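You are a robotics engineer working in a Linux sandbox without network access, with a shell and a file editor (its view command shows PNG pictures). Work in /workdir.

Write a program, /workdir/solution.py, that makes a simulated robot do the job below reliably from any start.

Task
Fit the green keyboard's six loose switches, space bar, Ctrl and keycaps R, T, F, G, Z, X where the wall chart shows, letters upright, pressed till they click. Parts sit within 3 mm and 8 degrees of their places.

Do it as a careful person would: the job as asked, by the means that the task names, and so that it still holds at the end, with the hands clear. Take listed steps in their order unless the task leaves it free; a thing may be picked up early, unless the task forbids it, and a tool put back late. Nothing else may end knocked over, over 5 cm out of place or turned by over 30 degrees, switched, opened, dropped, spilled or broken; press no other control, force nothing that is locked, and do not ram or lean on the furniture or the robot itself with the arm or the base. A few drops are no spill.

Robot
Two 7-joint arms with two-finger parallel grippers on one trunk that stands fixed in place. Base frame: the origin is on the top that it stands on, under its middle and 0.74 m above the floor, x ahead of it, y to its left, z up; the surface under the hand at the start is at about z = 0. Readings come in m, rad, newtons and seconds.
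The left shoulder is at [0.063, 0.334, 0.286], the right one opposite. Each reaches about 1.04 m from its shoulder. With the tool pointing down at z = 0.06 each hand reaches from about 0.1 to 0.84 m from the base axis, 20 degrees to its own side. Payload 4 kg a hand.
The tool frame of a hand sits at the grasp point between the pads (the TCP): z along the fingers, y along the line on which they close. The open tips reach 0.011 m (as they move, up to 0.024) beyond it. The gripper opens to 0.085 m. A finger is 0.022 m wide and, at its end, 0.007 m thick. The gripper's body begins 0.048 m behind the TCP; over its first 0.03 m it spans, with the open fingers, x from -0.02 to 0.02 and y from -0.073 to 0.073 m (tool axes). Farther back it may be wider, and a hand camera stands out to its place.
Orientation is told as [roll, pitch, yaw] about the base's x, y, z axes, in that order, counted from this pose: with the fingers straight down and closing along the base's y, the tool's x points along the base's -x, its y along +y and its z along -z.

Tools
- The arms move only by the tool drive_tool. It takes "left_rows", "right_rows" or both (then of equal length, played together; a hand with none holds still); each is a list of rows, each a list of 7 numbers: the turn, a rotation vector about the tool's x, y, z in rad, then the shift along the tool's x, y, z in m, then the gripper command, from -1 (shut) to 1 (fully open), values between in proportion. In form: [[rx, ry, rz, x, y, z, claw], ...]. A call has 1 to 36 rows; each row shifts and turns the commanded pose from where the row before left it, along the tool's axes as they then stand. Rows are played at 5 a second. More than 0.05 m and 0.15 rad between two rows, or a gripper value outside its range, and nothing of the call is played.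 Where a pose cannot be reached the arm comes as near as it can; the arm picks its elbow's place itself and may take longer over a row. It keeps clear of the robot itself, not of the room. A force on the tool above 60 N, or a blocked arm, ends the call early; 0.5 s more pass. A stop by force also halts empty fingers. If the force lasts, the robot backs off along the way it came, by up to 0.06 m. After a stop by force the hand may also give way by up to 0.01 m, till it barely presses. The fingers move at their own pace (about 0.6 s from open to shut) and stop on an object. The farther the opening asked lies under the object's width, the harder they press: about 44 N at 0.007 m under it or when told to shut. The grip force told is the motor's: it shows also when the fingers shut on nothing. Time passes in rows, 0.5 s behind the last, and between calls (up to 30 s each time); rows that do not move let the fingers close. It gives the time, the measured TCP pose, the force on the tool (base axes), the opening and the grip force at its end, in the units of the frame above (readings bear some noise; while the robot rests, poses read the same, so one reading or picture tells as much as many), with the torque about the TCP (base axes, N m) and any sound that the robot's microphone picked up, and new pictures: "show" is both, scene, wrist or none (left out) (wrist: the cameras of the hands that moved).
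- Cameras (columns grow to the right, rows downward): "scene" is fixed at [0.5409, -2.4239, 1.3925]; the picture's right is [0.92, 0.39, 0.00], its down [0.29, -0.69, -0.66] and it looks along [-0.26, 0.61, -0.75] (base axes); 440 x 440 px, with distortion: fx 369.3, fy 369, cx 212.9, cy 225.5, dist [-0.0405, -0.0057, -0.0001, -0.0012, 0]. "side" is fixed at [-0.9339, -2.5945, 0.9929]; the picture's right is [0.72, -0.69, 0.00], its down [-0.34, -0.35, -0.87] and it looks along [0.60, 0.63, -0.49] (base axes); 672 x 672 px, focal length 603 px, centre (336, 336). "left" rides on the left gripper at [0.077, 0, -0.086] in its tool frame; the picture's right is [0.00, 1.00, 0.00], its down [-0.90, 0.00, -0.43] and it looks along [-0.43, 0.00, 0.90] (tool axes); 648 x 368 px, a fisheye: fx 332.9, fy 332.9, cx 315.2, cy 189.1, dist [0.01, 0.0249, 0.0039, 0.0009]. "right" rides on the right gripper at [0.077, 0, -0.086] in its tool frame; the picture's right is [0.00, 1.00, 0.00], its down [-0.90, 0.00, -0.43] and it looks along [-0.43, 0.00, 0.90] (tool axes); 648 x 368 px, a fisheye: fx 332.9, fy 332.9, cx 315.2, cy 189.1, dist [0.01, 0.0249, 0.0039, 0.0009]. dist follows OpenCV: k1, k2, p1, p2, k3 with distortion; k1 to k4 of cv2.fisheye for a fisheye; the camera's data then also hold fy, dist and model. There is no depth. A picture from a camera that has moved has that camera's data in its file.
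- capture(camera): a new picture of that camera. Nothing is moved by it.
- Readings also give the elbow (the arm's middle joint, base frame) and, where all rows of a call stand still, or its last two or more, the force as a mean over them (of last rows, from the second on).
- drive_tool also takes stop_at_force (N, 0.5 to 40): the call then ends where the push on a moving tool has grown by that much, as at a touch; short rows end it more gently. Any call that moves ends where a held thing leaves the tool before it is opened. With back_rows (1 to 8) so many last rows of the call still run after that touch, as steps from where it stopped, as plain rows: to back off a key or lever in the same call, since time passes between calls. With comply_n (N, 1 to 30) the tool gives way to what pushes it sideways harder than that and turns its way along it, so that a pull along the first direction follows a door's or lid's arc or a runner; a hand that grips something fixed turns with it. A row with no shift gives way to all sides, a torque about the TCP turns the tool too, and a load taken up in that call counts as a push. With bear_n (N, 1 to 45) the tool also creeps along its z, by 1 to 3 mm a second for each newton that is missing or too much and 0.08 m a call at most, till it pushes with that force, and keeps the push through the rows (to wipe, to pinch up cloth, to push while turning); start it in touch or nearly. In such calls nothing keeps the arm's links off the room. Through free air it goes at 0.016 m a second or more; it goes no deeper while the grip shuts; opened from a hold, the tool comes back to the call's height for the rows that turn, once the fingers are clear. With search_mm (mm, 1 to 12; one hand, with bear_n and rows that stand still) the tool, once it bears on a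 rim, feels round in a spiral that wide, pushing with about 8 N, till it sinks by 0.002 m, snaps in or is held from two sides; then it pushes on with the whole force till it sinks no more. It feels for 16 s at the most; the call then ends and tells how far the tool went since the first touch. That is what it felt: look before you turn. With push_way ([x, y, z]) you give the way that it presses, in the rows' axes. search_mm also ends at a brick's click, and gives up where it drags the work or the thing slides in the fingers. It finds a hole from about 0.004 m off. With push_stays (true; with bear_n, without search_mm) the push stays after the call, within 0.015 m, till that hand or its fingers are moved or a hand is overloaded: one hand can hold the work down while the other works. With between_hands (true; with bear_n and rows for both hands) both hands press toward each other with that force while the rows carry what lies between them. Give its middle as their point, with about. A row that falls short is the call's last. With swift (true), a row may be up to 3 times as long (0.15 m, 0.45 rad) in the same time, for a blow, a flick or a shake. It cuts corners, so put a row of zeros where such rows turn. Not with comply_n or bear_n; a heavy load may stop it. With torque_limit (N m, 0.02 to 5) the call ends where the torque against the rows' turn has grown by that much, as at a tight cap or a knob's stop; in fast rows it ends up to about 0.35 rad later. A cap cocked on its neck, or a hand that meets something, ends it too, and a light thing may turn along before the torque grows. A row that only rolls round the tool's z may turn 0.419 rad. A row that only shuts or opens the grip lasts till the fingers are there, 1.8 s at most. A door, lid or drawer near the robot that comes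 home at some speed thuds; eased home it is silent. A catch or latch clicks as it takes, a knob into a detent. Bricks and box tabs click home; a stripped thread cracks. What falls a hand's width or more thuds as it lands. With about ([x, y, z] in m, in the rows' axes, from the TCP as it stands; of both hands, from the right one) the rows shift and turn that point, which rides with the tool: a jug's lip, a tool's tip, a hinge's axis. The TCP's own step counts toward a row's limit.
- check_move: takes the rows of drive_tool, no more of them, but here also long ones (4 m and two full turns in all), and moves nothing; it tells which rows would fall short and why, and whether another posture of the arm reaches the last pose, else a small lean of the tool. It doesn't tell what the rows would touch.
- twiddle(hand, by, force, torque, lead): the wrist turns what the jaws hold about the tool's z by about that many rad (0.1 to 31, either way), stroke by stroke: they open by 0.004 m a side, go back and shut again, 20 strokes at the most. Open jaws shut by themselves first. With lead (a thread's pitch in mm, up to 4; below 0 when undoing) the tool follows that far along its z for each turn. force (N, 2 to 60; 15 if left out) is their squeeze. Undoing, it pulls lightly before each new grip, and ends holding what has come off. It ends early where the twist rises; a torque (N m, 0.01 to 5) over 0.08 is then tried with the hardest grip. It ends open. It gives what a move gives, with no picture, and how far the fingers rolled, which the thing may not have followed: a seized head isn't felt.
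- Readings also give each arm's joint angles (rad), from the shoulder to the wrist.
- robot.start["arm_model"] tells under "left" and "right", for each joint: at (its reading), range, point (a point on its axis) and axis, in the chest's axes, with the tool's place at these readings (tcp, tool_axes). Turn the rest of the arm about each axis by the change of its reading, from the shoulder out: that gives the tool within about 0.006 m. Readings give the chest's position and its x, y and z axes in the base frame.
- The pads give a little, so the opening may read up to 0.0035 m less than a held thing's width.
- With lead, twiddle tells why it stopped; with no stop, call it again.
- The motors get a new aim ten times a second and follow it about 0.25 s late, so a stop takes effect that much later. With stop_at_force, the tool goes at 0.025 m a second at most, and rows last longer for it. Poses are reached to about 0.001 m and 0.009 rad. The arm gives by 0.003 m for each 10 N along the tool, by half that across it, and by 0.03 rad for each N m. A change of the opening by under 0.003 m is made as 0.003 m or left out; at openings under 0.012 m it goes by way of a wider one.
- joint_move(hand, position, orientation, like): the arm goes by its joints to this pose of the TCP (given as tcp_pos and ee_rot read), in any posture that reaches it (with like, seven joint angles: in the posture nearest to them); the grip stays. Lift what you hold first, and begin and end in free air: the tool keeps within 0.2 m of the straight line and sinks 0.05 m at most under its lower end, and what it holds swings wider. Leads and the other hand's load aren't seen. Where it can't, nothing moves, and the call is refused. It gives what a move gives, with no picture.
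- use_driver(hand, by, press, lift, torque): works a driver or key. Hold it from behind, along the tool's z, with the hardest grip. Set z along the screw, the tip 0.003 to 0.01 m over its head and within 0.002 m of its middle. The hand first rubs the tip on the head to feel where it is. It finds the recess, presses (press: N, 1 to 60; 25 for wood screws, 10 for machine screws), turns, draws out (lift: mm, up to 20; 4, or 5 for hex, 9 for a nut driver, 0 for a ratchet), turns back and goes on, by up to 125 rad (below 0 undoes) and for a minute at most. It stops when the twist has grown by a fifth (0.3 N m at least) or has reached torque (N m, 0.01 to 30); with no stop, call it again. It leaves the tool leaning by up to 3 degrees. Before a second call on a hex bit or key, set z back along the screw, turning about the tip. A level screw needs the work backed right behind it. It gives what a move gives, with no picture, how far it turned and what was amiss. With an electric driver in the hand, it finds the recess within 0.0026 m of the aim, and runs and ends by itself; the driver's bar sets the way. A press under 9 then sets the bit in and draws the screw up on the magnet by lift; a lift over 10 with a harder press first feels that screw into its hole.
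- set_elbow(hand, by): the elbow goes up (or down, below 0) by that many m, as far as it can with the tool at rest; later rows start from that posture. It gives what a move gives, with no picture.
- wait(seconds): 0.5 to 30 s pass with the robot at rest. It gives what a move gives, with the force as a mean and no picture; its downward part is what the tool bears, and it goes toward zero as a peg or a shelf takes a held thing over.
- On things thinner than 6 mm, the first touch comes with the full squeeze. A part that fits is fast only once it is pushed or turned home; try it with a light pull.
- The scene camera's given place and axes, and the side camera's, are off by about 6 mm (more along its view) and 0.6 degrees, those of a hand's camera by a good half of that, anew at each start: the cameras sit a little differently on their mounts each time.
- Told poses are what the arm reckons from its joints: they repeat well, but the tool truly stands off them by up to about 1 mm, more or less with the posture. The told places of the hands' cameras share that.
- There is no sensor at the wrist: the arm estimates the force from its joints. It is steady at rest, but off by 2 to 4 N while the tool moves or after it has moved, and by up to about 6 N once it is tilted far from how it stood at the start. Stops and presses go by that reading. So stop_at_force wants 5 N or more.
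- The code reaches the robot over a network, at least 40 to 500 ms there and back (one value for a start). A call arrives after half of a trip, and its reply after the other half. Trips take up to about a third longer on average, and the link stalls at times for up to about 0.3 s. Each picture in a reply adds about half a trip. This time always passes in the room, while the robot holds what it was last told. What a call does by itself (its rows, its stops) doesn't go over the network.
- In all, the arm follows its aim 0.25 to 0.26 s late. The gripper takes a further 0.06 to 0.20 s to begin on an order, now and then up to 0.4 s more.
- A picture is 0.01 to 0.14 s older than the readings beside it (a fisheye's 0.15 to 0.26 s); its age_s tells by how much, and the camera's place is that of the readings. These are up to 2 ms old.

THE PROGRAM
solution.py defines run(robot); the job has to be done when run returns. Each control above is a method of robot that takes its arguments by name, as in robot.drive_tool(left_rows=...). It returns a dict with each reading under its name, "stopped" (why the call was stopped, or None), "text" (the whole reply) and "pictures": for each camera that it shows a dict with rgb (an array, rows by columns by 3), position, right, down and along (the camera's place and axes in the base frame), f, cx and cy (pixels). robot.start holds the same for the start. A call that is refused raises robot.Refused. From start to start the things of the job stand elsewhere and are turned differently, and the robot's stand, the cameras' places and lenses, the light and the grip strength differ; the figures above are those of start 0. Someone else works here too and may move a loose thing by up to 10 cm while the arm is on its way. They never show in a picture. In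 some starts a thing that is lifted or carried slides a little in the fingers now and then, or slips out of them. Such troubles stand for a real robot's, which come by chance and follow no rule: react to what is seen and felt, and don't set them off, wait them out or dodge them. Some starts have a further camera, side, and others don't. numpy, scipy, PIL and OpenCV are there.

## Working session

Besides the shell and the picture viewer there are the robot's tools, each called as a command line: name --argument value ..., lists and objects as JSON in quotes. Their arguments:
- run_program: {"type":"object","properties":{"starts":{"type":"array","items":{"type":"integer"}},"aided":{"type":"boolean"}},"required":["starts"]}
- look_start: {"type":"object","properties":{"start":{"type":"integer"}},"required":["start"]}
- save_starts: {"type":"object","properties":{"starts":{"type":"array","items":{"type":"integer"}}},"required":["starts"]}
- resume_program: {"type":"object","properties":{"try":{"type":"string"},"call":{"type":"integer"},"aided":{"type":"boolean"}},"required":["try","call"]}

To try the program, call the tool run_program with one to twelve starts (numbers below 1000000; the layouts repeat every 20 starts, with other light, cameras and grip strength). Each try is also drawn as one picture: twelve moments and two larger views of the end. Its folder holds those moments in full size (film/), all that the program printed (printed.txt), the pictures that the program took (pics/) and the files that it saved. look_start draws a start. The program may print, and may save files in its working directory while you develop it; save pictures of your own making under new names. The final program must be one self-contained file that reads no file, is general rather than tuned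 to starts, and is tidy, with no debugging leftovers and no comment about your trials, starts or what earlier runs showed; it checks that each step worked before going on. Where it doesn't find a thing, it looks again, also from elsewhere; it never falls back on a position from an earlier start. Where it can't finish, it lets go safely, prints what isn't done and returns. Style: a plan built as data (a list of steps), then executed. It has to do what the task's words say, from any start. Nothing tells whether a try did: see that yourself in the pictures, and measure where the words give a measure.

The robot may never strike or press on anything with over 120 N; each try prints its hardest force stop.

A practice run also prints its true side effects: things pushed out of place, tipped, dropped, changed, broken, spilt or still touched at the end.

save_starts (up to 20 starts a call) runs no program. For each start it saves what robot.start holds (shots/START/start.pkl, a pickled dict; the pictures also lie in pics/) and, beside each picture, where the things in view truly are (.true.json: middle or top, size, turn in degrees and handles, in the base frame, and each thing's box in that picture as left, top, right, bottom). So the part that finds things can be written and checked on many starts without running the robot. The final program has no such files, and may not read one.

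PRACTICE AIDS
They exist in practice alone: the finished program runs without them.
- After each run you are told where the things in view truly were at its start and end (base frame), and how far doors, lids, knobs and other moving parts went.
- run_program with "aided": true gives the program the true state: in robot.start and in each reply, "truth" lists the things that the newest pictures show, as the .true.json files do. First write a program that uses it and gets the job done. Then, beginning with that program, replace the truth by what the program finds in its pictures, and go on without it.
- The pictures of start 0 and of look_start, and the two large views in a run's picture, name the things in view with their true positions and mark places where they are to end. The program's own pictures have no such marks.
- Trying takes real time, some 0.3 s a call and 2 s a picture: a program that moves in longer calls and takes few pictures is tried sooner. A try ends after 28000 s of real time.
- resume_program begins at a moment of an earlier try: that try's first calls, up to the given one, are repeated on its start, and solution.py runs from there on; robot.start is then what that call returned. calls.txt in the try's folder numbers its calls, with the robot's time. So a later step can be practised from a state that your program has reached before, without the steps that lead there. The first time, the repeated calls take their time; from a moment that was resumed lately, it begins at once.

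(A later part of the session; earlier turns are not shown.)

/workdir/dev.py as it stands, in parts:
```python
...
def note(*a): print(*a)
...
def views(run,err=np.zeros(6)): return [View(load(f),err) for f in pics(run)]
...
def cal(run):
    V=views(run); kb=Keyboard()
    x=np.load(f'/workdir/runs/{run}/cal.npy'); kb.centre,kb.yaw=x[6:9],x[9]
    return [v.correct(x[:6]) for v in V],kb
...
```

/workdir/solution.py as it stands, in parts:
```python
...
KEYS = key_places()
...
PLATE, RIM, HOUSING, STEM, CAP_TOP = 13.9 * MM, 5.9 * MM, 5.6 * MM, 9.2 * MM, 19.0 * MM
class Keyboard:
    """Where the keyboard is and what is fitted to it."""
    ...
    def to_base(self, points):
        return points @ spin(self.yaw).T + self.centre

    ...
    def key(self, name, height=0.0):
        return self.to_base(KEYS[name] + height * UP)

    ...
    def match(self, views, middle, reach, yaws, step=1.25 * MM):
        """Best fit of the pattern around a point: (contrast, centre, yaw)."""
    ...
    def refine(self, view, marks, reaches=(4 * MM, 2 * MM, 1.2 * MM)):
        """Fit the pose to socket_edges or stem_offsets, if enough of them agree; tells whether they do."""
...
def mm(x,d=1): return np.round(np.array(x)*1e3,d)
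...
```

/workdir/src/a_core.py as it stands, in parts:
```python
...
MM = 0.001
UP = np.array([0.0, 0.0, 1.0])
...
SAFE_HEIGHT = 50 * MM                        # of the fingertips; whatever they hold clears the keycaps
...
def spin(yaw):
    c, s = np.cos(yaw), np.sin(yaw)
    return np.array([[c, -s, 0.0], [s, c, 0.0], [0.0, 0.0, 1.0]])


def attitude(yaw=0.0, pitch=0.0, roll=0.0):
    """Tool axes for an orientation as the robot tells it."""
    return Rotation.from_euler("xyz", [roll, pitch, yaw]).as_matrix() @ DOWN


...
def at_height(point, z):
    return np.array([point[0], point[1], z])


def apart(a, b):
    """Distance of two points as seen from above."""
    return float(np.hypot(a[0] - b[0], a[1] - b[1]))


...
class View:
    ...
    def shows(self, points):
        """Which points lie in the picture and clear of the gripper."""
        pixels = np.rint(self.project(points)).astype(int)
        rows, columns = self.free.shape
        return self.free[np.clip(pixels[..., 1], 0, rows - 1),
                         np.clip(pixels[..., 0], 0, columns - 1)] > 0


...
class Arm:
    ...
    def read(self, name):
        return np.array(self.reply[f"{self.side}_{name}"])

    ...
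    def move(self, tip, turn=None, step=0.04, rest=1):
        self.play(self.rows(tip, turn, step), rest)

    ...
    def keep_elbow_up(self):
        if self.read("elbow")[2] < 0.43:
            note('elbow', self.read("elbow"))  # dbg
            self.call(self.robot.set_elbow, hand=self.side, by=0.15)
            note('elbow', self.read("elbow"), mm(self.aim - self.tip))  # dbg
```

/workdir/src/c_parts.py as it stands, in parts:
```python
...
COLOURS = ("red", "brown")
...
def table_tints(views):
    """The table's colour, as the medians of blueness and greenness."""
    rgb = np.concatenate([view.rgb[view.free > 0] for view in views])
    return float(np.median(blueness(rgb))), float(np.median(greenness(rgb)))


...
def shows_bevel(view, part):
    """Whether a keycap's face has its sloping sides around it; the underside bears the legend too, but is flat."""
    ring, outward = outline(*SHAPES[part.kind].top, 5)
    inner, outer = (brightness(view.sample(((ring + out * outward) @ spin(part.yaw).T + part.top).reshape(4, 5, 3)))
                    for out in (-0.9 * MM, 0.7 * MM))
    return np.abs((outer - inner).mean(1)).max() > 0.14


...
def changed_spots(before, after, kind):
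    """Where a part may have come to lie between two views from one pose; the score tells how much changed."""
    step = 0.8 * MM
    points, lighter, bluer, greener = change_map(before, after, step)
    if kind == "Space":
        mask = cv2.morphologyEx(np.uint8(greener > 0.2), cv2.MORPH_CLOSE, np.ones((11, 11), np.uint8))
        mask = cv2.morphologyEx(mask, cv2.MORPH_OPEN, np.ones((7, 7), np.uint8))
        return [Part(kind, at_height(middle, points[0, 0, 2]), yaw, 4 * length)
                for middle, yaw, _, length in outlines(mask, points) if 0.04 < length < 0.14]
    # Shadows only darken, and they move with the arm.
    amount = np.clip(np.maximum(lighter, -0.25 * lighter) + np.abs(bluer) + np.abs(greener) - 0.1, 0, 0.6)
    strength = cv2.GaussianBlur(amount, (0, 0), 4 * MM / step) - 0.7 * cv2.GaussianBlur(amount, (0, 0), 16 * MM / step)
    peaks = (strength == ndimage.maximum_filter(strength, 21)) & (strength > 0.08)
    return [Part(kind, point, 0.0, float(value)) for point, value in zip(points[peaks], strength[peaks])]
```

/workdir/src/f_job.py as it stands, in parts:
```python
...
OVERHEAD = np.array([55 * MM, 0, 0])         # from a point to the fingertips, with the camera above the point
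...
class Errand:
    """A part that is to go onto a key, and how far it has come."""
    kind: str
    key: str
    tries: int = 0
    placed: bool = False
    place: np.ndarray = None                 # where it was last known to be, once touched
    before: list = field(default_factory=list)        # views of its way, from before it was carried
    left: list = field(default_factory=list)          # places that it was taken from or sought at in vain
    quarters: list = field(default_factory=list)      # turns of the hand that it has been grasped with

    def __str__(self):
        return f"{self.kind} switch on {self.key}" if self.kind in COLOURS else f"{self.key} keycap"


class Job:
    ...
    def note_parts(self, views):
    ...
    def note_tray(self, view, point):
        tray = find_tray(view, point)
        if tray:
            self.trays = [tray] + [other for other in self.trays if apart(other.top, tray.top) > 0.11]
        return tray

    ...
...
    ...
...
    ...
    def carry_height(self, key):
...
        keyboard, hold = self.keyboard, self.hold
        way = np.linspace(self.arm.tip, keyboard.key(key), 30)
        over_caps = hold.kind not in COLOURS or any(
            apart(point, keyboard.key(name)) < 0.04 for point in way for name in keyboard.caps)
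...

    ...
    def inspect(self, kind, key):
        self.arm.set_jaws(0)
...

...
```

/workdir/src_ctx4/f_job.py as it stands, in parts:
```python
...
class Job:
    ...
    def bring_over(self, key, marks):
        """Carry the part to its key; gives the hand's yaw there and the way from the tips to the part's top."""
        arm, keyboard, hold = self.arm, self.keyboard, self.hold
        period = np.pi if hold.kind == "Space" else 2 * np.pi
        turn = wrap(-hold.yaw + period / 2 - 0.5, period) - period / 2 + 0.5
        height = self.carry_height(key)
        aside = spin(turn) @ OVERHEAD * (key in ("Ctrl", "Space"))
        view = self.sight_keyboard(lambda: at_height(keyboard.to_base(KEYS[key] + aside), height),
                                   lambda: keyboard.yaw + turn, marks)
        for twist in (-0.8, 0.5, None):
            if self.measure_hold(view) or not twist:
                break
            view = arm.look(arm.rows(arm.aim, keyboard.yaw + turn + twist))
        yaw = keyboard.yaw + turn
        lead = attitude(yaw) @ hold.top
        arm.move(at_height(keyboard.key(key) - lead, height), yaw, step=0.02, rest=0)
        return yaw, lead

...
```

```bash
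                note(' seen', guess.kind, part and (part.kind, round(part.score, 2)))  # dbg
                self.loose = [other for other in self.loose if other is not guess] + [part] * bool(part)
                if part and part.kind == kind:
                    return part, view
        raise Trouble(f"no loose {kind} is to be seen")

    def surroundings(self, view, point):
        """Boxes for what is under and near a point, and the yaw of the tray or keyboard there."""
        tray = None if self.keyboard.covers(point) else self.note_tray(view, point)
        near = spot_small_parts(view, 14 * MM, lambda other: 9 * MM < apart(other, point) < 0.06
                                and not self.keyboard.covers(other), self.tints)
        near += [part for part in self.loose if part.kind in ("Space", "Ctrl") and 9 * MM < apart(part.top, point)]
        boxes = [box for other in near for box in part_box(other)] + [Box(0 * UP, 0, (9, 9))]
        boxes += [box for other in self.trays if apart(other.top, point) < 0.11 for box in tray_boxes(other)]
        if self.keyboard.covers(point, 0.04):
            boxes += keyboard_boxes(self.keyboard, point)
        return boxes, (tray or self.keyboard).yaw

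    def bare_spot(self, kind, near, suits):
        """A place on the table with room for a part and the fingers around it."""
        views = self.survey(TABLE_PLACES)
        self.errand.before += views
        points = patch(np.array([0.32, -0.18, 0]), 0, 0.27, 0.19, 2 * MM)
        radii = np.array([72, 66] if kind == "Space" else [60, 40]) * MM
        for picky, radius in product((True, False), radii):
            for spot in sorted(bare_spots(views, points, radius, self.tints), key=lambda spot: apart(spot, near)):
                if apart(spot, SHOULDER) > 0.28 and (suits(spot) or not picky):
                    return spot
        raise Trouble("there is no bare place on the table")

    # ------------------------------------------------------------ picking up

    def grasp_yaws(self, part):
        """Yaws of the hand that suit both the part and its key, with costs; one that was tried costs more."""
        quarters = {"Space": (-1, 1, -3), "Ctrl": (-1, -2, 0, -3)}.get(part.kind, (0, -1, -2, -3))
        key, yaws = self.keyboard.key(self.errand.key), []
        for quarter in quarters:
            turn = quarter * np.pi / 2
            if wrist_allows(key, self.keyboard.yaw + turn) or part.kind == "Space":
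                cost = 1.5 * len(yaws) + 2.5 * self.errand.quarters.count(quarter % 4)
                yaws += [(yaw, cost) for yaw in wrap(part.yaw + turn) - np.array([0, 2 * np.pi])
                         if wrist_allows(part.top, yaw)]
        if not yaws:
            raise Trouble(f"the wrist cannot turn to the {part.kind}")
        return sorted(yaws, key=lambda option: option[1])[:3]

    def touch(self, top):
        """Feel for the height of a top with the fingertips."""
        self.arm.move(top + 2.5 * MM * UP, step=0.01, rest=0)
        self.arm.move(top - 2.5 * MM * UP, step=2 * MM)
        return self.arm.tip[2]

    def note_way(self, part, view):
        """Look along the way that a part is going to be carried, to know it should the part fall."""
        errand = self.errand
        if not errand.left or apart(part.top, errand.left[0]) > 0.03:
            end = self.keyboard.to_base(np.array([-0.055, KEYS[errand.key][1], 0]))
            count = int(np.ceil(np.linalg.norm((end - part.top)[:2] / [0.11, 0.2])))
            errand.left = [part.top]
            errand.before = [view] + [self.look_down_on(point, lowest=0.09)
                                      for point in np.linspace(end, part.top, count, endpoint=False)]

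    def pick_up(self):
        arm, kind = self.arm, self.errand.kind
        part, view = self.find(kind)
        if not within_reach(part.top, bearing(part.top) - np.pi):
            self.fetch(part, view)
            part, view = self.find(kind)
        self.note_way(part, view)
        boxes, square = self.surroundings(view, part.top)
        part.top = view.on_level(part.top, ground(part.top, boxes) + SHAPES[kind].height)
        if kind in COLOURS:
            part.yaw = square + wrap(part.yaw - square, np.pi / 2)
        poses = plan_grasp(part, self.grasp_yaws(part), boxes, square)
        yaw = poses[0].turn[0] - part.yaw
        self.errand.quarters.append(round(yaw / (np.pi / 2)) % 4)
        view = arm.look(arm.travel(part.top + 30 * MM * UP, poses[0].turn[0]))
        again = self.recognise(view, part, 3 * MM) if kind != "Space" else part
        if not again:
            raise Trouble(f"the {kind} is no longer where it was")
        height = self.touch(again.top)
        if abs(height - part.top[2]) > 1.9 * MM:
            note(' felt', mm(height - part.top[2]))  # dbg
            raise Trouble(f"the {kind} is not felt where it was seen")
        shift = (view.on_level(again.top, height) if kind != "Space" else at_height(part.top, height)) - part.top
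        note(' pick', kind, 'seen-shift', mm(shift), 'turn', np.degrees(poses[0].turn - [part.yaw, 0, 0]).round(), 'clear', mm([pose.clearance(boxes) for pose in poses]))  # dbg
        poses = [replace(pose, tip=pose.tip + shift, top=pose.top + shift) for pose in poses]
        self.take_over(part)
        self.close_on(poses)
        self.hold = Hold(kind, arm.axes.T @ (poses[-1].top - arm.tip), -yaw)
        arm.move(poses[-1].tip + 8 * MM * UP, step=4 * MM, rest=0)

    def take_over(self, part):
        """From here on the part may be moved."""
        self.loose = [other for other in self.loose if other is not part]
        self.errand.place = part.top

    def close_on(self, poses):
        """Go in through the poses of a grasp and squeeze; checks that the part is between the jaws."""
        arm, entry, grasp = self.arm, poses[0], poses[-1]
        start = entry.tip - (entry.top[2] - entry.tip[2] + 3 * MM) * attitude(*entry.turn)[:, 2]
        arm.move(start + 2 * MM * UP, rest=0)
        arm.set_jaws(entry.opening)
        arm.move(start + 2 * MM * UP, entry.turn, rest=2)
        arm.settle(start)
        clear = arm.lower_to(entry.tip)
        note('  in', mm(arm.axes.T @ (arm.tip - entry.tip)), arm.read("contact_force")[2])  # dbg
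        if clear:
            arm.jaws(entry.opening - 3 * MM, 2)
        if clear and grasp is not entry:
            arm.move(at_height(grasp.tip, entry.tip[2]), [grasp.turn[0], *entry.turn[1:]], step=MM, rest=0)
            arm.move(at_height(grasp.tip, entry.tip[2]), grasp.turn, rest=0)
            self.errand.place = grasp.top
            clear = arm.lower_to(grasp.tip)
            note('  in2', mm(arm.axes.T @ (arm.tip - grasp.tip)), arm.read("contact_force")[2], mm(arm.opening))  # dbg
        if not clear:
            raise Trouble("something is in the fingers' way")
        arm.jaws(grasp.width - 3 * MM, 3)
        note('  shut', mm(arm.axes.T @ (arm.tip - grasp.tip)), mm(arm.opening), arm.read("grip_force"))  # dbg
        if abs(arm.opening - grasp.width) > 1.5 * MM or not arm.grips():
            raise Trouble("the jaws did not close on the part")
        self.taken_at = grasp
        self.errand.left.append(grasp.top)

    # ------------------------------------------------------------ moving parts about on the table

    def grab(self, grasp, height=SAFE_HEIGHT):
        """Take hold of something whose place and width are only roughly known, and lift it a little."""
        arm = self.arm
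        arm.set_jaws(grasp.opening)
        above = at_height(grasp.tip, max(grasp.tip[2], grasp.top[2]) + 10 * MM)
        arm.play(arm.travel(above, grasp.turn, max(height, above[2])), 0)
        arm.settle(above, tolerance=0.6 * MM)
        arm.feel_down(grasp.tip[2])
        held = arm.squeeze()
        note('  grab', mm(arm.tip - grasp.tip), np.degrees(grasp.turn).round(), mm(grasp.opening), mm(arm.opening), held)  # dbg
        if not held:
            raise Trouble("the jaws closed on nothing")
        self.taken_at = replace(grasp, tip=arm.tip)
        arm.move(arm.aim + 6 * MM * UP, step=4 * MM, rest=0)

    def set_down(self, tip, turn, height=SAFE_HEIGHT):
        """Let what the jaws hold down until it rests; `tip` is as low as the fingertips may go."""
        arm = self.arm
        above = at_height(tip, min(height, tip[2] + 16 * MM))
        arm.play(arm.travel(above, turn, height), 0)
        arm.settle(above, tolerance=MM)
        arm.feel_down(tip[2])
        note('  down', mm(arm.tip - tip), arm.grips())  # dbg
        self.let_go(5 * MM)

    def let_go(self, spare=4 * MM):
        self.errand.place, self.taken_at = self.arm.tip, None
        self.arm.jaws(self.arm.opening + spare)
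        self.arm.move(self.arm.aim + 12 * MM * UP, step=5 * MM, rest=0)

    def fetch(self, part, view):
        """Move a part from near the shoulder, where the hand has to lean, to where it can come straight down."""
        errand = self.errand
        grasp = plan_fetch(part, 0.1 + 0.1 * errand.tries)
        lead = grasp.tip - at_height(part.top, 0)
        errand.before, errand.left = [view], [part.top]
        spot = self.bare_spot(part.kind, part.top, lambda spot: within_reach(spot + lead, grasp.turn))
        note(' fetch', mm(part.top), np.degrees(grasp.turn).round(), mm(spot))  # dbg
        self.take_over(part)
        self.grab(grasp)
        self.set_down(spot + lead, grasp.turn, grasp.tip[2] + 16 * MM)
        self.loose.append(replace(part, top=at_height(spot, part.top[2])))

    def is_upright(self, view, part):
        """Whether a recognised part is the right way up; a bevel does not show in the hand's shadow."""
        if part.kind in COLOURS or shows_bevel(view, part):
            return True
        view = self.look_down_on(part.top, view.yaw - 1.5)
        part = self.recognise(view, part, 3 * MM)
        return bool(part) and shows_bevel(view, part)

    def stand_up(self, spot):
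        """Roll a part on the bare table over one edge after another until it stands upright; gives the part."""
        kind = self.errand.kind
        forward = bearing(spot) - 1.25       # the yaw at which the wrist can lean farthest
        onward = forward - np.pi / 2         # where a roll leaves the side that lay below
        for _ in range(ROLLS):
            view = self.look_down_on(spot, lowest=0.09 if kind == "Space" else SAFE_HEIGHT)
            middle, yaw, oblong, pale_side = lump_on_table(view, spot, self.tints)
            self.errand.place = top = view.on_level(middle, SHAPES[kind].height)
            part = self.recognise(view, Part(kind, top, yaw), 5 * MM, np.pi)
            other = identify(view, top, LETTERS, 5 * MM)
            part = part or (other if is_sure(other) else None)
            note('  lump', mm(middle), round(yaw, 2), mm(oblong), round(pale_side, 2), part and (part.kind, round(part.score, 2)), T(self, spot))  # dbg
            if part and self.is_upright(view, part):
                return part
            if kind == "Space":
                break
            if kind in COLOURS:
                heading = pale_side + wrap(yaw - pale_side, np.pi / 2)
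            else:
                heading = onward + wrap(yaw - onward, np.pi if oblong > 3 * MM else np.pi / 2)
            yaw = onward + wrap(heading - onward, np.pi)
            leaned = np.array([forward, LEANS[1], 0])
            self.grab(Grasp(at_height(middle, 2 * MM), full_turn(yaw), top, 0, 32 * MM), 25 * MM)
            self.set_down(at_height(spot, 2 * MM), forward - np.pi * (np.cos(yaw - heading) < 0), 8 * MM)
            self.grab(Grasp(leaned_tip(spot, forward, LEANS[1]), leaned, top, 0, 28 * MM), 32 * MM)
            self.set_down(leaned_tip(spot, onward, LEANS[0]), [onward, LEANS[0], 0], 20 * MM)
        raise Trouble(f"the {kind} does not come to stand upright")

    # ------------------------------------------------------------ getting a fallen part back

    def likeliest_change(self):
        """Look again along the part's way; gives a guess of the part from what has changed there."""
        errand, guesses = self.errand, []
        views = sorted(errand.before, key=lambda view: apart(view.place + 0.03 * spin(view.yaw)[:, 0], errand.place))
        for count, before in enumerate(views):
            if count >= 2 and any(guess.score > 0.25 for guess in guesses):
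                break
            self.arm.set_jaws(9 * MM)
            after = self.arm.look(self.arm.travel(before.tip, before.yaw, before.tip[2]))
            for guess in changed_spots(before, after, errand.kind):
                under = ground(patch(guess.top, 0, 5 * MM, 5 * MM, MM), keyboard_boxes(self.keyboard, guess.top)).max()
                guess.top = after.on_level(guess.top, under + 8 * MM)
                others = errand.left + [part.top for part in self.loose]
                strength = guess.score  # dbg
                guess.score *= 0.55 ** sum(apart(guess.top, place) < 9 * MM for place in others)
                guess.score /= 1 + (apart(guess.top, errand.place) / 0.15) ** 2
                guess.score /= 1 + (apart(guess.top, after.place) / 0.25) ** 2
                if guess.score > 0.1: note('  change', mm(guess.top), round(guess.yaw, 2), round(strength, 2), round(guess.score, 2))  # dbg
                guesses.append(guess)
        return max((guess for guess in guesses if guess.score > 0.08), key=lambda guess: guess.score, default=None)

    def look_for(self, guess):
        """Look closely where a part may lie; gives it if its face is up (else None), whether it is fit to be
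        picked up as it stands, and the boxes around it."""
        view = self.look_at(guess)
        boxes, _ = self.surroundings(view, guess.top)
        support = ground(patch(guess.top, 0, 4 * MM, 4 * MM, MM), boxes).max()
        guess.top = at_height(guess.top, support + SHAPES[guess.kind].height)
        part = self.recognise(view, guess, 7 * MM, np.pi)
        note(' astray', mm(guess.top), part and (part.kind, round(part.score, 2), mm(part.top).tolist()), T(self, guess.top))  # dbg
        known = [other.top for other in self.loose]
        if guess.kind in COLOURS:
            known += [self.keyboard.key(name) for name in set(KEYS) - self.keyboard.sockets]
        if not part or any(apart(part.top, place) < 5 * MM for place in known):
            return None, False, boxes
        return part, not self.keyboard.covers(part.top, 12 * MM) and self.is_upright(view, part), boxes

    def retrieve(self):
        """Find a part that has been touched or dropped, and leave it standing upright off the keyboard."""
        errand = self.errand
        lost_at = errand.place
        part, ready, boxes = self.look_for(Part(errand.kind, lost_at, self.keyboard.yaw))
        guess = part or self.likeliest_change()
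        if not guess:
            return
        if not part:
            part, ready, boxes = self.look_for(guess)
        if not ready or errand.tries % 4 == 3:
            self.salvage(part or guess, bool(part) or errand.kind == "Space", boxes)
            part = self.stand_up(at_height(errand.place, 0))
        self.loose.append(part)
        errand.place = part.top
        if face_of(part.kind) != face_of(errand.kind):
            errand.place = lost_at
            raise Trouble(f"that was the {part.kind}")

    def salvage(self, part, yaw_known, boxes):
        """Take a part from wherever it lies to the bare table."""
        square = part.yaw + np.pi / 2
        yaws = np.arange(-3.3, 0.7, np.pi / 12)
        yaws += wrap(square - yaws[0], np.pi / 12)
        askew = np.abs(wrap(yaws - square, np.pi if part.kind == "Space" else np.pi / 2))
        costs = askew * (30 if yaw_known else 1) * MM + 0.3 * MM * np.abs(yaws + 1 + 0.8 * (self.errand.tries % 3 - 1))
        grasp = plan_salvage(part, boxes, [option for option in zip(yaws, costs) if option[1] < 5 * MM])
        spot = self.bare_spot(part.kind, part.top, lambda spot: apart(spot, SHOULDER) > 0.35)
        self.errand.left.append(part.top)
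        self.grab(grasp)
        self.set_down(at_height(spot, 2 * MM), bearing(spot) - 1.25)

    def free_hand(self):
        """After a trouble: put back what the jaws still hold, and raise them."""
        arm, grasp = self.arm, self.taken_at
        try:
            if grasp and arm.grips():
                self.set_down(grasp.tip, grasp.turn)
                self.errand.place = grasp.top
        finally:
            if self.taken_at:
                self.errand.place, self.taken_at = arm.tip, None
            if arm.grips():
                arm.jaws(arm.opening + 4 * MM)
            arm.move(at_height(arm.aim, max(arm.aim[2], SAFE_HEIGHT)), step=0.01, rest=0)

    # ------------------------------------------------------------ fitting

    def sight_keyboard(self, place, turn):
        """Go to a pose given in the keyboard's frame and measure the keyboard from there."""
        arm, keyboard = self.arm, self.keyboard
        marks = keyboard.socket_edges if place[1] < -0.03 else keyboard.stem_offsets
        for second_look in (False, True):
            tip = keyboard.to_base(place)
            view = arm.look(arm.travel(tip, keyboard.yaw + turn, tip[2]))
            score, centre, _ = keyboard.match([view], keyboard.centre, 0.11, [keyboard.yaw])
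            before = keyboard.centre  # dbg
            if score > 0.1 and apart(centre, keyboard.centre) < 5 * MM and (keyboard.refine(view, marks) or second_look):
                note('  kb', round(score, 2), mm(keyboard.centre - before)[:2])  # dbg
                return view
            note('  kb lost', round(score, 2), mm(centre - before))  # dbg
            view = arm.look(arm.travel(keyboard.to_base(np.array([0.03, 0, 0.18])), keyboard.yaw))
            keyboard.refine(self.find_keyboard([view]), keyboard.socket_edges)
        raise Trouble("the keyboard cannot be measured")

    def measure_hold(self, view):
        """Where a view shows the part in the jaws, and how far it falls short of showing it well."""
        hold = self.hold
        if not self.arm.grips():
            raise Trouble(f"the {hold.kind} has left the jaws")
        part = Part(hold.kind, view.tip + view.tool_axes @ hold.top, view.yaw + hold.yaw)
        if hold.kind in COLOURS:
            part, enough = fit_outline(view, part, paleness, (3 * MM, MM, MM)), 0.93
        elif hold.kind == "Space":
            part, enough = fit_outline(view, part, greenness, (4 * MM, 1.5 * MM)), 0.5
        else:
            part = identify(view, part.top, [hold.kind], 4 * MM, part.yaw, 0.3)
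            enough = 0.6 if hold.kind == "Ctrl" else 0.75
        top = view.tool_axes.T @ (part.top - view.tip)
        note('  hold', mm(hold.top), mm(top), round(part.score, 2), round(wrap(part.yaw - view.yaw - hold.yaw), 3))  # dbg
        return top, max(enough - part.score, 0) + (abs(top[1]) > 1.5 * MM)

    def update_hold(self, view):
        """Measure the part in the jaws, turning the hand to the light if it lies in shadow."""
        arm, hold, yaw = self.arm, self.hold, self.arm.turn[0]
        sightings = [self.measure_hold(view)]
        for twist in (-0.8, 0.5):
            if sightings[-1][1] and wrist_allows(arm.tip, yaw + twist):
                sightings.append(self.measure_hold(arm.look(arm.rows(arm.aim, yaw + twist))))
        top, doubt = min(sightings, key=lambda sighting: sighting[1])
        if doubt > 0.12:
            top = hold.top * [1, 0, 1]
        if hold.kind == "Space":
            top[0] = 0
        elif hold.kind not in COLOURS:
            # A keycap that has slid down looks as if it had slid away from the slanted camera; meet it half way.
            top[0] -= np.clip(top[0] - hold.top[0] - MM, 0, MM)
        hold.top = top

    def carry_height(self, key):
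        """Height over the plate of the fingertips when the held part just clears what is on its way."""
        keyboard, hold = self.keyboard, self.hold
        way = np.linspace(self.arm.tip, keyboard.key(key), 30)
        over_caps = hold.kind not in COLOURS or any(
            apart(point, keyboard.key(name)) < 0.04 for point in way for name in keyboard.caps)
        return (CAP_TOP if over_caps else STEM) + 4 * MM + SHAPES[hold.kind].height + hold.top[2]

    def bring_over(self, key):
        """Carry the part to its key; gives the hand's yaw there and the way from the tips to the part's top."""
        arm, keyboard, hold = self.arm, self.keyboard, self.hold
        period = np.pi if hold.kind == "Space" else 2 * np.pi
        turn = wrap(-hold.yaw + period / 2 - 0.5, period) - period / 2 + 0.5
        place, aside = at_height(KEYS[key], self.carry_height(key)), spin(turn) @ OVERHEAD
        camera_outside = key not in keyboard.sockets and aside @ place < -5 * MM * OVERHEAD[0]
        self.update_hold(self.sight_keyboard(place + aside * camera_outside, turn))
        yaw = keyboard.yaw + turn
        lead = attitude(yaw) @ hold.top
        arm.move(keyboard.to_base(place) - at_height(lead, 0), yaw, step=0.02, rest=0)
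        return yaw, lead

    def tap(self, point):
        """Lift the held switch and set it down lightly at a point, coming from one side; gives where it lands."""
        arm = self.arm
        arm.play(arm.rows(at_height(arm.aim, point[2] + 1.5 * MM)) + arm.rows(point + np.array([2, 2, 2]) * MM)
                 + arm.rows(point + 1.5 * MM * UP, step=1.5 * MM) + arm.rows(point - 1.8 * MM * UP, step=1.2 * MM))
        if not arm.grips():
            raise Trouble("the switch has left the jaws")
        return arm.tip

    def insert_switch(self, key):
        """Tap the held switch on the plate, each time where the socket most likely is, until it sinks in."""
        arm, keyboard = self.arm, self.keyboard
        for _ in range(2):
            yaw, lead = self.bring_over(key)
            tip = keyboard.key(key, SWITCH.height) - lead
            arm.move(tip + 4 * MM * UP, step=0.015, rest=0)
            beside = tip + np.array([1.5, 1.5, 0]) * MM
            landed = self.tap(beside)
            slack, plate = at_height(beside - landed, 0), landed[2]
            # A switch that meets the plate early hangs lower in the jaws, so is farther from the slanted camera.
            tip = at_height(tip + 0.65 * (plate - tip[2]) * attitude(yaw)[:, 0], plate)
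            out = [f'dz {mm(plate - beside[2])} slack {mm(slack)[:2]}']  # dbg
            places = patch(np.zeros(3), 0, 2 * MM, 2 * MM, 0.1 * MM)
            likely = 1 / (1 + (np.linalg.norm(places, axis=-1) / (0.6 * MM)) ** 2) ** 2
            for _ in range(TAPS):
                target = tip + places.reshape(-1, 3)[cv2.blur(likely, (5, 5)).argmax()]
                landed = self.tap(at_height(target + slack, plate))
                out.append(' '.join(map(str, mm(target - tip)[:2])) + '>' + ' '.join(map(str, mm(landed - tip))))  # dbg
                if landed[2] < plate - 0.75 * MM:
                    note('  sunk', len(out) - 1, '|'.join(out))  # dbg
                    return self.let_go()
                plate = max(plate, landed[2])
                slack = np.clip(slack + 0.5 * at_height(target - landed, 0), -2.5 * MM, 2.5 * MM)
                likely[np.all(np.abs(tip + places - landed)[..., :2] < 0.25 * MM, -1)] *= 0.15
            note('  not sunk', '|'.join(out))  # dbg
        raise Trouble(f"the switch does not sink into the socket of {key}")

    def set_keycap(self, key):
        """Let the held keycap down onto its stem, the fingers staying above the keycaps around it."""
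        arm, keyboard = self.arm, self.keyboard
        yaw, lead = self.bring_over(key)
        tip = keyboard.key(key, CAP_TOP + MM) - lead
        if key in LETTERS:
            tip[2] = keyboard.centre[2] + CAP_TOP + 0.7 * MM
        tip, yaw = MISPLACE(self, tip, yaw)  # dbg
        arm.settle(tip + 2 * MM * UP)
        arm.move(tip, step=MM)
        note('  set', mm(arm.tip - tip), arm.read("contact_force")[2])  # dbg
        if not arm.grips():
            raise Trouble("the keycap has left the jaws")
        self.let_go()

    def misfit(self, view, kind, key):
        """How a view shows a part to be off its key: shift and turn; None if it does not show it there."""
        keyboard = self.keyboard
        place = Part(kind, keyboard.key(key, HOUSING + MM if kind in COLOURS else CAP_TOP), keyboard.yaw)
        part = self.recognise(view, place, 4 * MM)
        note('  on key', part and (part.kind, round(part.score, 2), mm(keyboard.to_own(part.top) - KEYS[key])[:2].tolist(), float(round(np.degrees(part.yaw - place.yaw), 1))))  # dbg
        return part and (part.top - place.top, wrap(part.yaw - place.yaw))

    def inspect(self, kind, key):
        self.arm.set_jaws(0)
        return self.misfit(self.sight_keyboard(at_height(KEYS[key] + OVERHEAD, SAFE_HEIGHT - PLATE), 0), kind, key)

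    def seat(self, kind, key):
        """Whether a part that was let go sits on its key; a keycap that sits askew is nudged into place."""
        misfit = self.inspect(kind, key)
        for _ in range(3):
            if kind in COLOURS or not misfit or is_within(misfit, 1.3 * MM, 4):
                break
            if not MAY_NUDGE(self): break  # dbg
            self.nudge(kind, key, *misfit)
            misfit = self.inspect(kind, key)
        return is_within(misfit, 2.6 * MM, 7)

    def poise(self, kind, key, shift=0 * UP, twist=0.0):
        """Bring the shut fingers over a part on its key, clear of the neighbours; gives their place and yaw."""
        arm, keyboard = self.arm, self.keyboard
        above = (STEM if kind in COLOURS else CAP_TOP) + 4 * MM
        tip = keyboard.to_base(KEYS[key] + [*np.multiply(PRESS_ASIDE.get(key, (0, 0)), MM), above])
        yaw = keyboard.yaw - np.pi / 2 * (kind in COLOURS or key in ("Space", "Ctrl", "X"))
        arm.set_jaws(0)
        arm.play(arm.travel(tip + shift + 5 * MM * UP, yaw + twist), 0)
        arm.settle(tip + shift)
        return tip, yaw

    def nudge(self, kind, key, shift, twist):
        """Slide a keycap on its stem, which is pushed only part of the way down."""
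        tip, yaw = self.poise(kind, key, shift, twist)
        light = self.keyboard.centre[2] + CAP_TOP - 0.7 * MM
        self.arm.lower_to(at_height(tip + shift, light))
        self.arm.settle(at_height(tip, light), yaw)
        note('  nudge', mm(self.arm.tip - at_height(tip, light)), self.arm.read("contact_force"))  # dbg
        self.arm.move(tip, step=2 * MM, rest=0)

    def press(self, kind, key):
        """Press ever harder until the part snaps in."""
        arm = self.arm
        tip, _ = self.poise(kind, key)
        seated = self.keyboard.centre[2] + (HOUSING if kind in COLOURS else CAP_TOP - 3 * MM)
        arm.heard = ""
        out = []  # dbg
        for overtravel in np.array([2, 5, 7, 9, 11, 13]) * MM:
            arm.move(at_height(tip, seated - overtravel), step=2 * MM)
            out.append((float(mm(arm.tip[2] - self.keyboard.centre[2])), float(arm.read("contact_force")[2])))  # dbg
            if "snap" in arm.heard:
                break
        note('  press', arm.heard, out)  # dbg
        arm.move(tip, step=4 * MM, rest=0)
        if "snap" not in arm.heard:
            raise Trouble(f"{key} did not click home")

    def fit(self, errand):
        """One try at fitting a part; it goes on from where the try before has left the part."""
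        self.errand, kind, key = errand, errand.kind, errand.key
        note('==', kind, key, errand.tries, self.arm.reply['time'])  # dbg
        try:
            self.arm.keep_elbow_up()
            if not (errand.placed and self.seat(kind, key)):
                errand.placed = False
                if errand.place is not None:
                    self.retrieve()
                self.pick_up()
                DROP(self)  # dbg
                (self.insert_switch if kind in COLOURS else self.set_keycap)(key)
                errand.placed, errand.place = True, self.keyboard.key(key)
                if not self.seat(kind, key):
                    raise Trouble("it does not sit on its key")
            self.press(kind, key)
        finally:
            errand.tries += 1
        (self.keyboard.sockets.discard if kind in COLOURS else self.keyboard.caps.add)(key)

    def check(self, errand):
        if not is_within(self.inspect(errand.kind, errand.key), 3 * MM, 8):
            raise Trouble("it is not seen in its place")

    def withdraw(self):
        self.arm.play(self.arm.travel(np.array([0.33, -0.12, 0.2]), -0.3))


def is_within(misfit, distance, degrees):
    return bool(misfit) and np.linalg.norm(misfit[0]) < distance and abs(misfit[1]) < np.radians(degrees)
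E
cat > src/g_plan.py <<'E'


# ---------------------------------------------------------------- the plan

PATIENCE = 5000                              # seconds, after which no step is tried a second time


@dataclass
class Step:
    name: str
    action: Callable
    arguments: tuple = ()
    tries: int = 3


def execute(job, plan):
    """Take the steps in turn, each until it works or its tries are used up; gives those left undone."""
    undone = []
    for step in plan:
        for attempt in range(step.tries):
            try:
                step.action(job, *step.arguments)
                break
            except Trouble as trouble:
                note('TROUBLE', trouble, mm(job.arm.tip))  # dbg
                print(f"{step.name}: {trouble}")
                with suppress(Trouble):
                    job.free_hand()
            if attempt + 1 == step.tries or job.arm.reply["time"] > PATIENCE:
                undone.append(step)
                break
    return undone


def run(robot):
    job = Job(robot)
    preparation = [Step("park the left hand", Job.park_left_hand),
                   Step("read the wall chart", Job.read_chart),
                   Step("study the table", Job.study_table, tries=4)]
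    undone = execute(job, preparation)
    if job.chart and preparation[-1] not in undone:
        errands = [Errand(colour, key) for key, colour in job.chart.items()]
        errands += [Errand(key, key) for key in ("Space", "Ctrl", *LETTERS)]
        errands = SELECT(errands)  # dbg
        fitting = [Step(f"fit the {errand}", Job.fit, (errand,), tries=8) for errand in errands]
        undone = execute(job, fitting)
        checks = [Step(f"check the {errand}", Job.check, (errand,), tries=2)
                  for errand, step in zip(errands, fitting) if step not in undone]
        checks = CHECKS(checks)  # dbg
        undone += execute(job, checks)
    else:
        undone.append(Step("fit the parts", Job.fit))
    undone += execute(job, [Step("move the hand clear", Job.withdraw)])
    print("Not done: " + "; ".join(step.name for step in undone) if undone else "All parts are fitted.")
E
python - <<'E'
def sub(path, old, new, count=1):
    s=open(path).read()
    assert s.count(old)>=1, (path, old)
    open(path,'w').write(s.replace(old,new,count))
sub('/workdir/src/a_core.py','''from dataclasses import dataclass, replace
from itertools import product
''','''from contextlib import suppress
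from dataclasses import dataclass, field, replace
from itertools import cycle, product
from typing import Callable
''')
sub('/workdir/src/g_plan.py','@dataclass\nclass Step','@dataclass(eq=False)\nclass Step')
sub('/workdir/src/f_job.py','@dataclass\nclass Errand','@dataclass(eq=False)\nclass Errand')
sub('/workdir/src/exlib.py',"not l.startswith(('left','right_',","not l.startswith(('right joints','head','left','right_',")
open('/workdir/src/exlib.py','a').write('''
def SELECT(e): return e
def CHECKS(c): return c
def DROP(job): pass
def MISPLACE(job,tip,yaw): return tip,yaw
def MAY_NUDGE(job): return True
''')
open('/workdir/mk.sh','w').write('''if [ "$1" = final ]; then cat src/[a-h]_*.py | grep -v '# dbg$' > solution.py
else cat src/[a-h]_*.py src/exlib.py src/${1:-ex}.py > solution.py; fi
python -c "import solution"
''')
open('/workdir/src/ex.py','w').write('PATIENCE=2000\n')
open('/workdir/src/ex_drop.py','w').write('''PATIENCE=1300
RNG=[None]
def rng(job):
    if RNG[0] is None: RNG[0]=np.random.default_rng(int(abs(job.arm.mount_error[0])*1e9))
    return RNG[0]
def SELECT(e):
    return e
_exec=execute
def execute(job,plan):
    if plan and plan[0].action is Job.fit:
        r=rng(job); sw=[plan[i] for i in sorted(r.choice(6,2,replace=False))]; le=[plan[8+i] for i in sorted(r.choice(6,4,replace=False))]
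        green=plan[6+r.integers(2)]
        for s in sw+[green]+le[2:]: s.arguments[0].drop=True
        for s,n in zip(le[:2],(False,True)): s.arguments[0].misplace=True; s.arguments[0].nudge=n
        out=[]
        for s in le[:2]+[sw[0],le[2],green,sw[1],le[3]]:
            if job.arm.reply['time']<1150:
                s.tries=5; out+=_exec(job,[s])
        return out
    return _exec(job,plan)
def CHECKS(c): return []
def DROP(job):
    e=job.errand; arm=job.arm
    if getattr(e,'drop',False):
        e.drop=False; r=rng(job); f=r.uniform(0.1,1.0)
        tip=job.keyboard.key(e.key,job.carry_height(e.key)); turn=job.keyboard.yaw+wrap(-job.hold.yaw+np.pi-0.5)-np.pi+0.5
        if e.kind=='Space': turn=arm.turn[0]+wrap(turn-arm.turn[0],np.pi)
        rows=arm.travel(at_height(arm.aim+(tip-arm.aim)*f,tip[2]),arm.turn[0]+(turn-arm.turn[0])*f,tip[2])
        arm.set_jaws(arm.opening+6*MM)
        for row in rows[-1:]: row[6]=arm.claw
        arm.play(rows,2); note('DROPPED',round(f,2),mm(arm.tip))
        raise Trouble('dropped')
def MISPLACE(job,tip,yaw):
    e=job.errand
    if getattr(e,'misplace',False):
        e.misplace=False; r=rng(job); a=r.uniform(0,6.28); d=r.uniform(1.5,2.5)*MM; t=r.uniform(-0.11,0.11)
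        tip=tip+d*spin(a)[:,0]; yaw+=t; job.arm.move(job.arm.aim,yaw); note('MISPLACED',mm(d*spin(a)[:,0]),round(np.degrees(t),1))
    return tip,yaw
def MAY_NUDGE(job): return getattr(job.errand,'nudge',True) or job.errand.tries>0
''')
E
sh mk.sh final && python -m pyflakes solution.py 2>&1 | head; sh mk.sh ex_drop; awk 'length>120' src/[a-h]*.py | grep -v dbg
```

```text
python3.13: No module named pyflakes
LEANS = (-0.45, 0.85)                        # most that the hand leans near the table; the first is on the camera's side
        r=rng(job); sw=[plan[i] for i in sorted(r.choice(6,2,replace=False))]; le=[plan[8+i] for i in sorted(r.choice(6,4,replace=False))]
        tip=job.keyboard.key(e.key,job.carry_height(e.key)); turn=job.keyboard.yaw+wrap(-job.hold.yaw+np.pi-0.5)-np.pi+0.5
        tip=tip+d*spin(a)[:,0]; yaw+=t; job.arm.move(job.arm.aim,yaw); note('MISPLACED',mm(d*spin(a)[:,0]),round(np.degrees(t),1))
    odd=[l[:200] for l in arm.reply['text'].splitlines() if not l.startswith(('right joints','head','left','right_','chest','time','heard','picture'))]
    TRACE.append(f"{arm.reply['time']} #{PICS[0]} tip {mm(arm.tip)} turn {np.round(arm.turn,2)} el {np.round(arm.read('elbow'),2)} q {np.round(arm.read('joint angles'),2)} w {mm(arm.opening)} {odd or ''}")
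    return [(t['name'][:5],mm(t['centre'],0).tolist(),t.get('yaw'),t.get('tilt')) for t in job.arm.reply.get('truth',[]) if t.get('tilt') is not None and apart(t['centre'],near)<r]
            if score > 0.1 and apart(centre, keyboard.centre) < 5 * MM and (keyboard.refine(view, marks) or second_look):
```

```bash
cd /workdir && python - <<'E'
def sub(path, old, new, count=1):
    s=open(path).read()
    assert s.count(old)>=1, (path, old)
    open(path,'w').write(s.replace(old,new,count))
F='src/f_job.py'
sub(F,'''    def sight_keyboard(self, place, turn):
        """Go to a pose given in the keyboard's frame and measure the keyboard from there."""
        arm, keyboard = self.arm, self.keyboard
        marks = keyboard.socket_edges if place[1] < -0.03 else keyboard.stem_offsets
        for second_look in (False, True):
            tip = keyboard.to_base(place)
''','''    def sight_keyboard(self, key, offset, turn):
        """Go to a pose near a key, given in the keyboard's frame, and measure the keyboard from there."""
        arm, keyboard = self.arm, self.keyboard
        marks = keyboard.socket_edges if key in self.chart else keyboard.stem_offsets
        for second_look in (False, True):
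            tip = keyboard.to_base(KEYS[key] + offset)
''')
sub(F,'''            if score > 0.1 and apart(centre, keyboard.centre) < 5 * MM and (keyboard.refine(view, marks) or second_look):
''','''            unmoved = score > 0.1 and apart(centre, keyboard.centre) < 5 * MM
            if unmoved and (keyboard.refine(view, marks) or second_look):
''')
sub(F,'''        place, aside = at_height(KEYS[key], self.carry_height(key)), spin(turn) @ OVERHEAD
        camera_outside = key not in keyboard.sockets and aside @ place < -5 * MM * OVERHEAD[0]
        self.update_hold(self.sight_keyboard(place + aside * camera_outside, turn))
        yaw = keyboard.yaw + turn
        lead = attitude(yaw) @ hold.top
        arm.move(keyboard.to_base(place) - at_height(lead, 0), yaw, step=0.02, rest=0)
''','''        height = self.carry_height(key)
        camera_outside = key not in self.chart and spin(turn)[:, 0] @ KEYS[key] < -5 * MM
        self.update_hold(self.sight_keyboard(key, height * UP + camera_outside * spin(turn) @ OVERHEAD, turn))
        yaw = keyboard.yaw + turn
        lead = attitude(yaw) @ hold.top
        arm.move(keyboard.key(key, height) - at_height(lead, 0), yaw, step=0.02, rest=0)
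''')
sub(F,"self.sight_keyboard(at_height(KEYS[key] + OVERHEAD, SAFE_HEIGHT - PLATE), 0)","self.sight_keyboard(key, at_height(OVERHEAD, SAFE_HEIGHT - PLATE), 0)")
sub(F,'''    placed: bool = False
''','''    presses: int = 0
    lifted: bool = False
    placed: bool = False
''')
sub(F,'''        self.taken_at = grasp
''','''        self.taken_at, self.errand.lifted = grasp, True
''')
sub(F,'''        self.taken_at = replace(grasp, tip=arm.tip)
''','''        self.taken_at, self.errand.lifted = replace(grasp, tip=arm.tip), True
''')
sub(F,'''        if part.kind in COLOURS or shows_bevel(view, part):
''','''        if part.kind not in ("T", "X", "Ctrl", "Space") or not self.errand.lifted or shows_bevel(view, part):
''')
sub(F,'''        """Whether a recognised part is the right way up; a bevel does not show in the hand's shadow."""''','''        """Whether a recognised part is the right way up, for those that look much the same in a mirror.

        A bevel does not show in the hand's shadow, hence the second view.
        """''')
sub(F,'''                self.errand.place, self.taken_at = arm.tip, None
''','''                errand.place, self.taken_at = arm.tip, None
                errand.placed = errand.kind not in COLOURS and apart(arm.tip, self.keyboard.key(errand.key)) < 10 * MM
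''')
sub(F,'''        arm, grasp = self.arm, self.taken_at
''','''        arm, grasp, errand = self.arm, self.taken_at, self.errand
''')
sub(F,'''                self.errand.place = grasp.top
        finally''','''                errand.place = grasp.top
        finally''')
sub(F,'''        misfit = self.inspect(kind, key)
        for _ in range(3):
            if kind in COLOURS or not misfit or is_within(misfit, 1.3 * MM, 4):
''','''        misfit, leeway = self.inspect(kind, key), 0.6 if self.errand.presses else 1.0
        for _ in range(3):
            if kind in COLOURS or not misfit or is_within(misfit, 1.3 * MM * leeway, 4 * leeway):
''')
sub(F,'''        if "snap" not in arm.heard:
            raise''','''        if "snap" not in arm.heard:
            self.errand.presses += 1
            self.errand.placed = self.errand.presses % 3 > 0
            raise''')
sub(F,"return max((guess for guess in guesses if guess.score > 0.08), key=lambda guess: guess.score, default=None)","return max((guess for guess in guesses if guess.score > 0.1), key=lambda guess: guess.score, default=None)")
sub('src/c_parts.py',"& (strength > 0.08)","& (strength > 0.14)")
sub('src/a_core.py','''            note('elbow', self.read("elbow"))  # dbg
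''','''            note('elbow', self.read("elbow"))  # dbg
            self.move(at_height(self.aim, max(self.aim[2], SAFE_HEIGHT + 0.02)), step=0.015)
''')
sub('src/g_plan.py',"except Trouble as trouble:","except (Trouble, ValueError, cv2.error) as trouble:")
sub('src/g_plan.py',"""                note('TROUBLE', trouble, mm(job.arm.tip))  # dbg
""","""                note('TROUBLE', trouble, mm(job.arm.tip), '' if isinstance(trouble, Trouble) else __import__('traceback').format_exc())  # dbg
""")
sub('src/g_plan.py','''print(f"{step.name}: {trouble}")''','''print(f"{step.name}: {str(trouble).split(';')[0]}")''')
sub('src/e_grasps.py',"# most that the hand leans near the table; the first is on the camera's side","# most that the hand leans near the table, to the camera's side and back")
E
cat > chk.py <<'E'
import ast,builtins,sys,re
src=open('solution.py').read(); tree=ast.parse(src)
import solution,symtable
def walk(t):
    for s in t.get_symbols():
        if s.is_global() and s.is_referenced() and not hasattr(solution,s.get_name()) and not hasattr(builtins,s.get_name()): print('undefined',s.get_name(),t.get_name())
        if t.get_type()==symtable.SymbolTableType.FUNCTION and s.is_local() and s.is_assigned() and not s.is_referenced() and s.get_name() not in '_' and not any(s.get_name() in [x.get_name() for x in c.get_symbols()] for c in t.get_children()): print('unused',s.get_name(),t.get_name())
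    for c in t.get_children(): walk(c)
walk(symtable.symtable(src,'s','exec'))
defined=set(re.findall(r'def (\w+)',src))|{n.attr for n in ast.walk(tree) if isinstance(n,ast.Attribute) and isinstance(n.ctx,ast.Store)}|set(re.findall(r'^    (\w+)(?::| =)',src,re.M))
for n in ast.walk(tree):
    if isinstance(n,ast.Attribute) and n.attr not in defined:
        b=n.value; name=b.id if isinstance(b,ast.Name) else b.attr if isinstance(b,ast.Attribute) else None
        if name in('self','arm','keyboard','errand','job','hold','part','grasp','view','guess','step','Job','entry'): print('attr?',name,n.attr,n.lineno)
for name in re.findall(r'^\s*(?:def|class) (\w+)',src,re.M)+re.findall(r'^([A-Z_]+) =',src,re.M):
    if len(re.findall(r'\b'+name+r'\b',src))<2 and not name.startswith('__') and name!='run': print('never used',name)
print([i+1 for i,l in enumerate(src.splitlines()) if len(l)>120][:9],len(src.splitlines()))
E
sh mk.sh final && python chk.py; sh mk.sh ex_drop; cat > t7.py <<'E'
from dev import *
import time
for run in ('024_start47','024_start70','024_start74','024_start81','024_start84','024_start86'):
    V,kb=cal(run); U=views(run)[:11]; k2=Keyboard()
    _,k2.centre,k2.yaw=k2.match([U[5]],kb.centre,0.05,kb.yaw+np.arange(-5,6)*0.02)
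    job=Job.__new__(Job); job.keyboard=kb; job.trays=[]; job.tints=table_tints(V[1:5]); t=time.time()
    job.note_parts(V[1:5])
    for part,view in product(job.loose,V[1:5]):
        known=any(apart(part.top,tray.top)<0.06 for tray in job.trays)
        if not known and part.kind not in("Space","Ctrl") and view.shows(part.top): job.note_tray(view,part.top)
    print(run,k2.match(U[8:11],k2.centre,10*MM,[k2.yaw])[0],[mm(t.top,0) for t in job.trays],round(time.time()-t,1))
E
python t7.py
```

```text
undefined kind top
unused whole patterns
unused ring socket_edges
unused eye fit_outline
unused rgb genexpr
unused colour chart_marks
unused key tints
unused paper tints
unused wall tray_boxes
unused cost grasp_yaws
unused shift pick_up
unused yaw set_keycap
[] 1776
loose X F Z R T G Ctrl red red red brown red brown Space
024_start47 0.21859205 [array([372.,  -7.,  18.]), array([346., 151.,  18.])] 11.7
loose R X G F T Z red red red brown Space red brown Ctrl
024_start70 0.3323017 [array([360.,  88.,  18.]), array([355., 223.,  18.])] 8.0
loose X F Z R T Space G Ctrl red red red red brown brown
024_start74 0.27747765 [array([411., -13.,  18.]), array([398., 133.,  18.])] 12.0
loose T X R F Z G red Ctrl red red brown brown red Space
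024_start81 0.16088189 [array([415., -16.,  18.]), array([401., 151.,  18.])] 9.6
loose Z T R F G X Space Ctrl red red red red brown brown
024_start84 0.25583014 [array([401., -18.,  18.]), array([400., 132.,  18.])] 11.3
loose R T F X G Z Ctrl red brown red red red brown Space
024_start86 0.30764407 [array([402., -39.,  18.]), array([399., 109.,  18.])] 9.6
```

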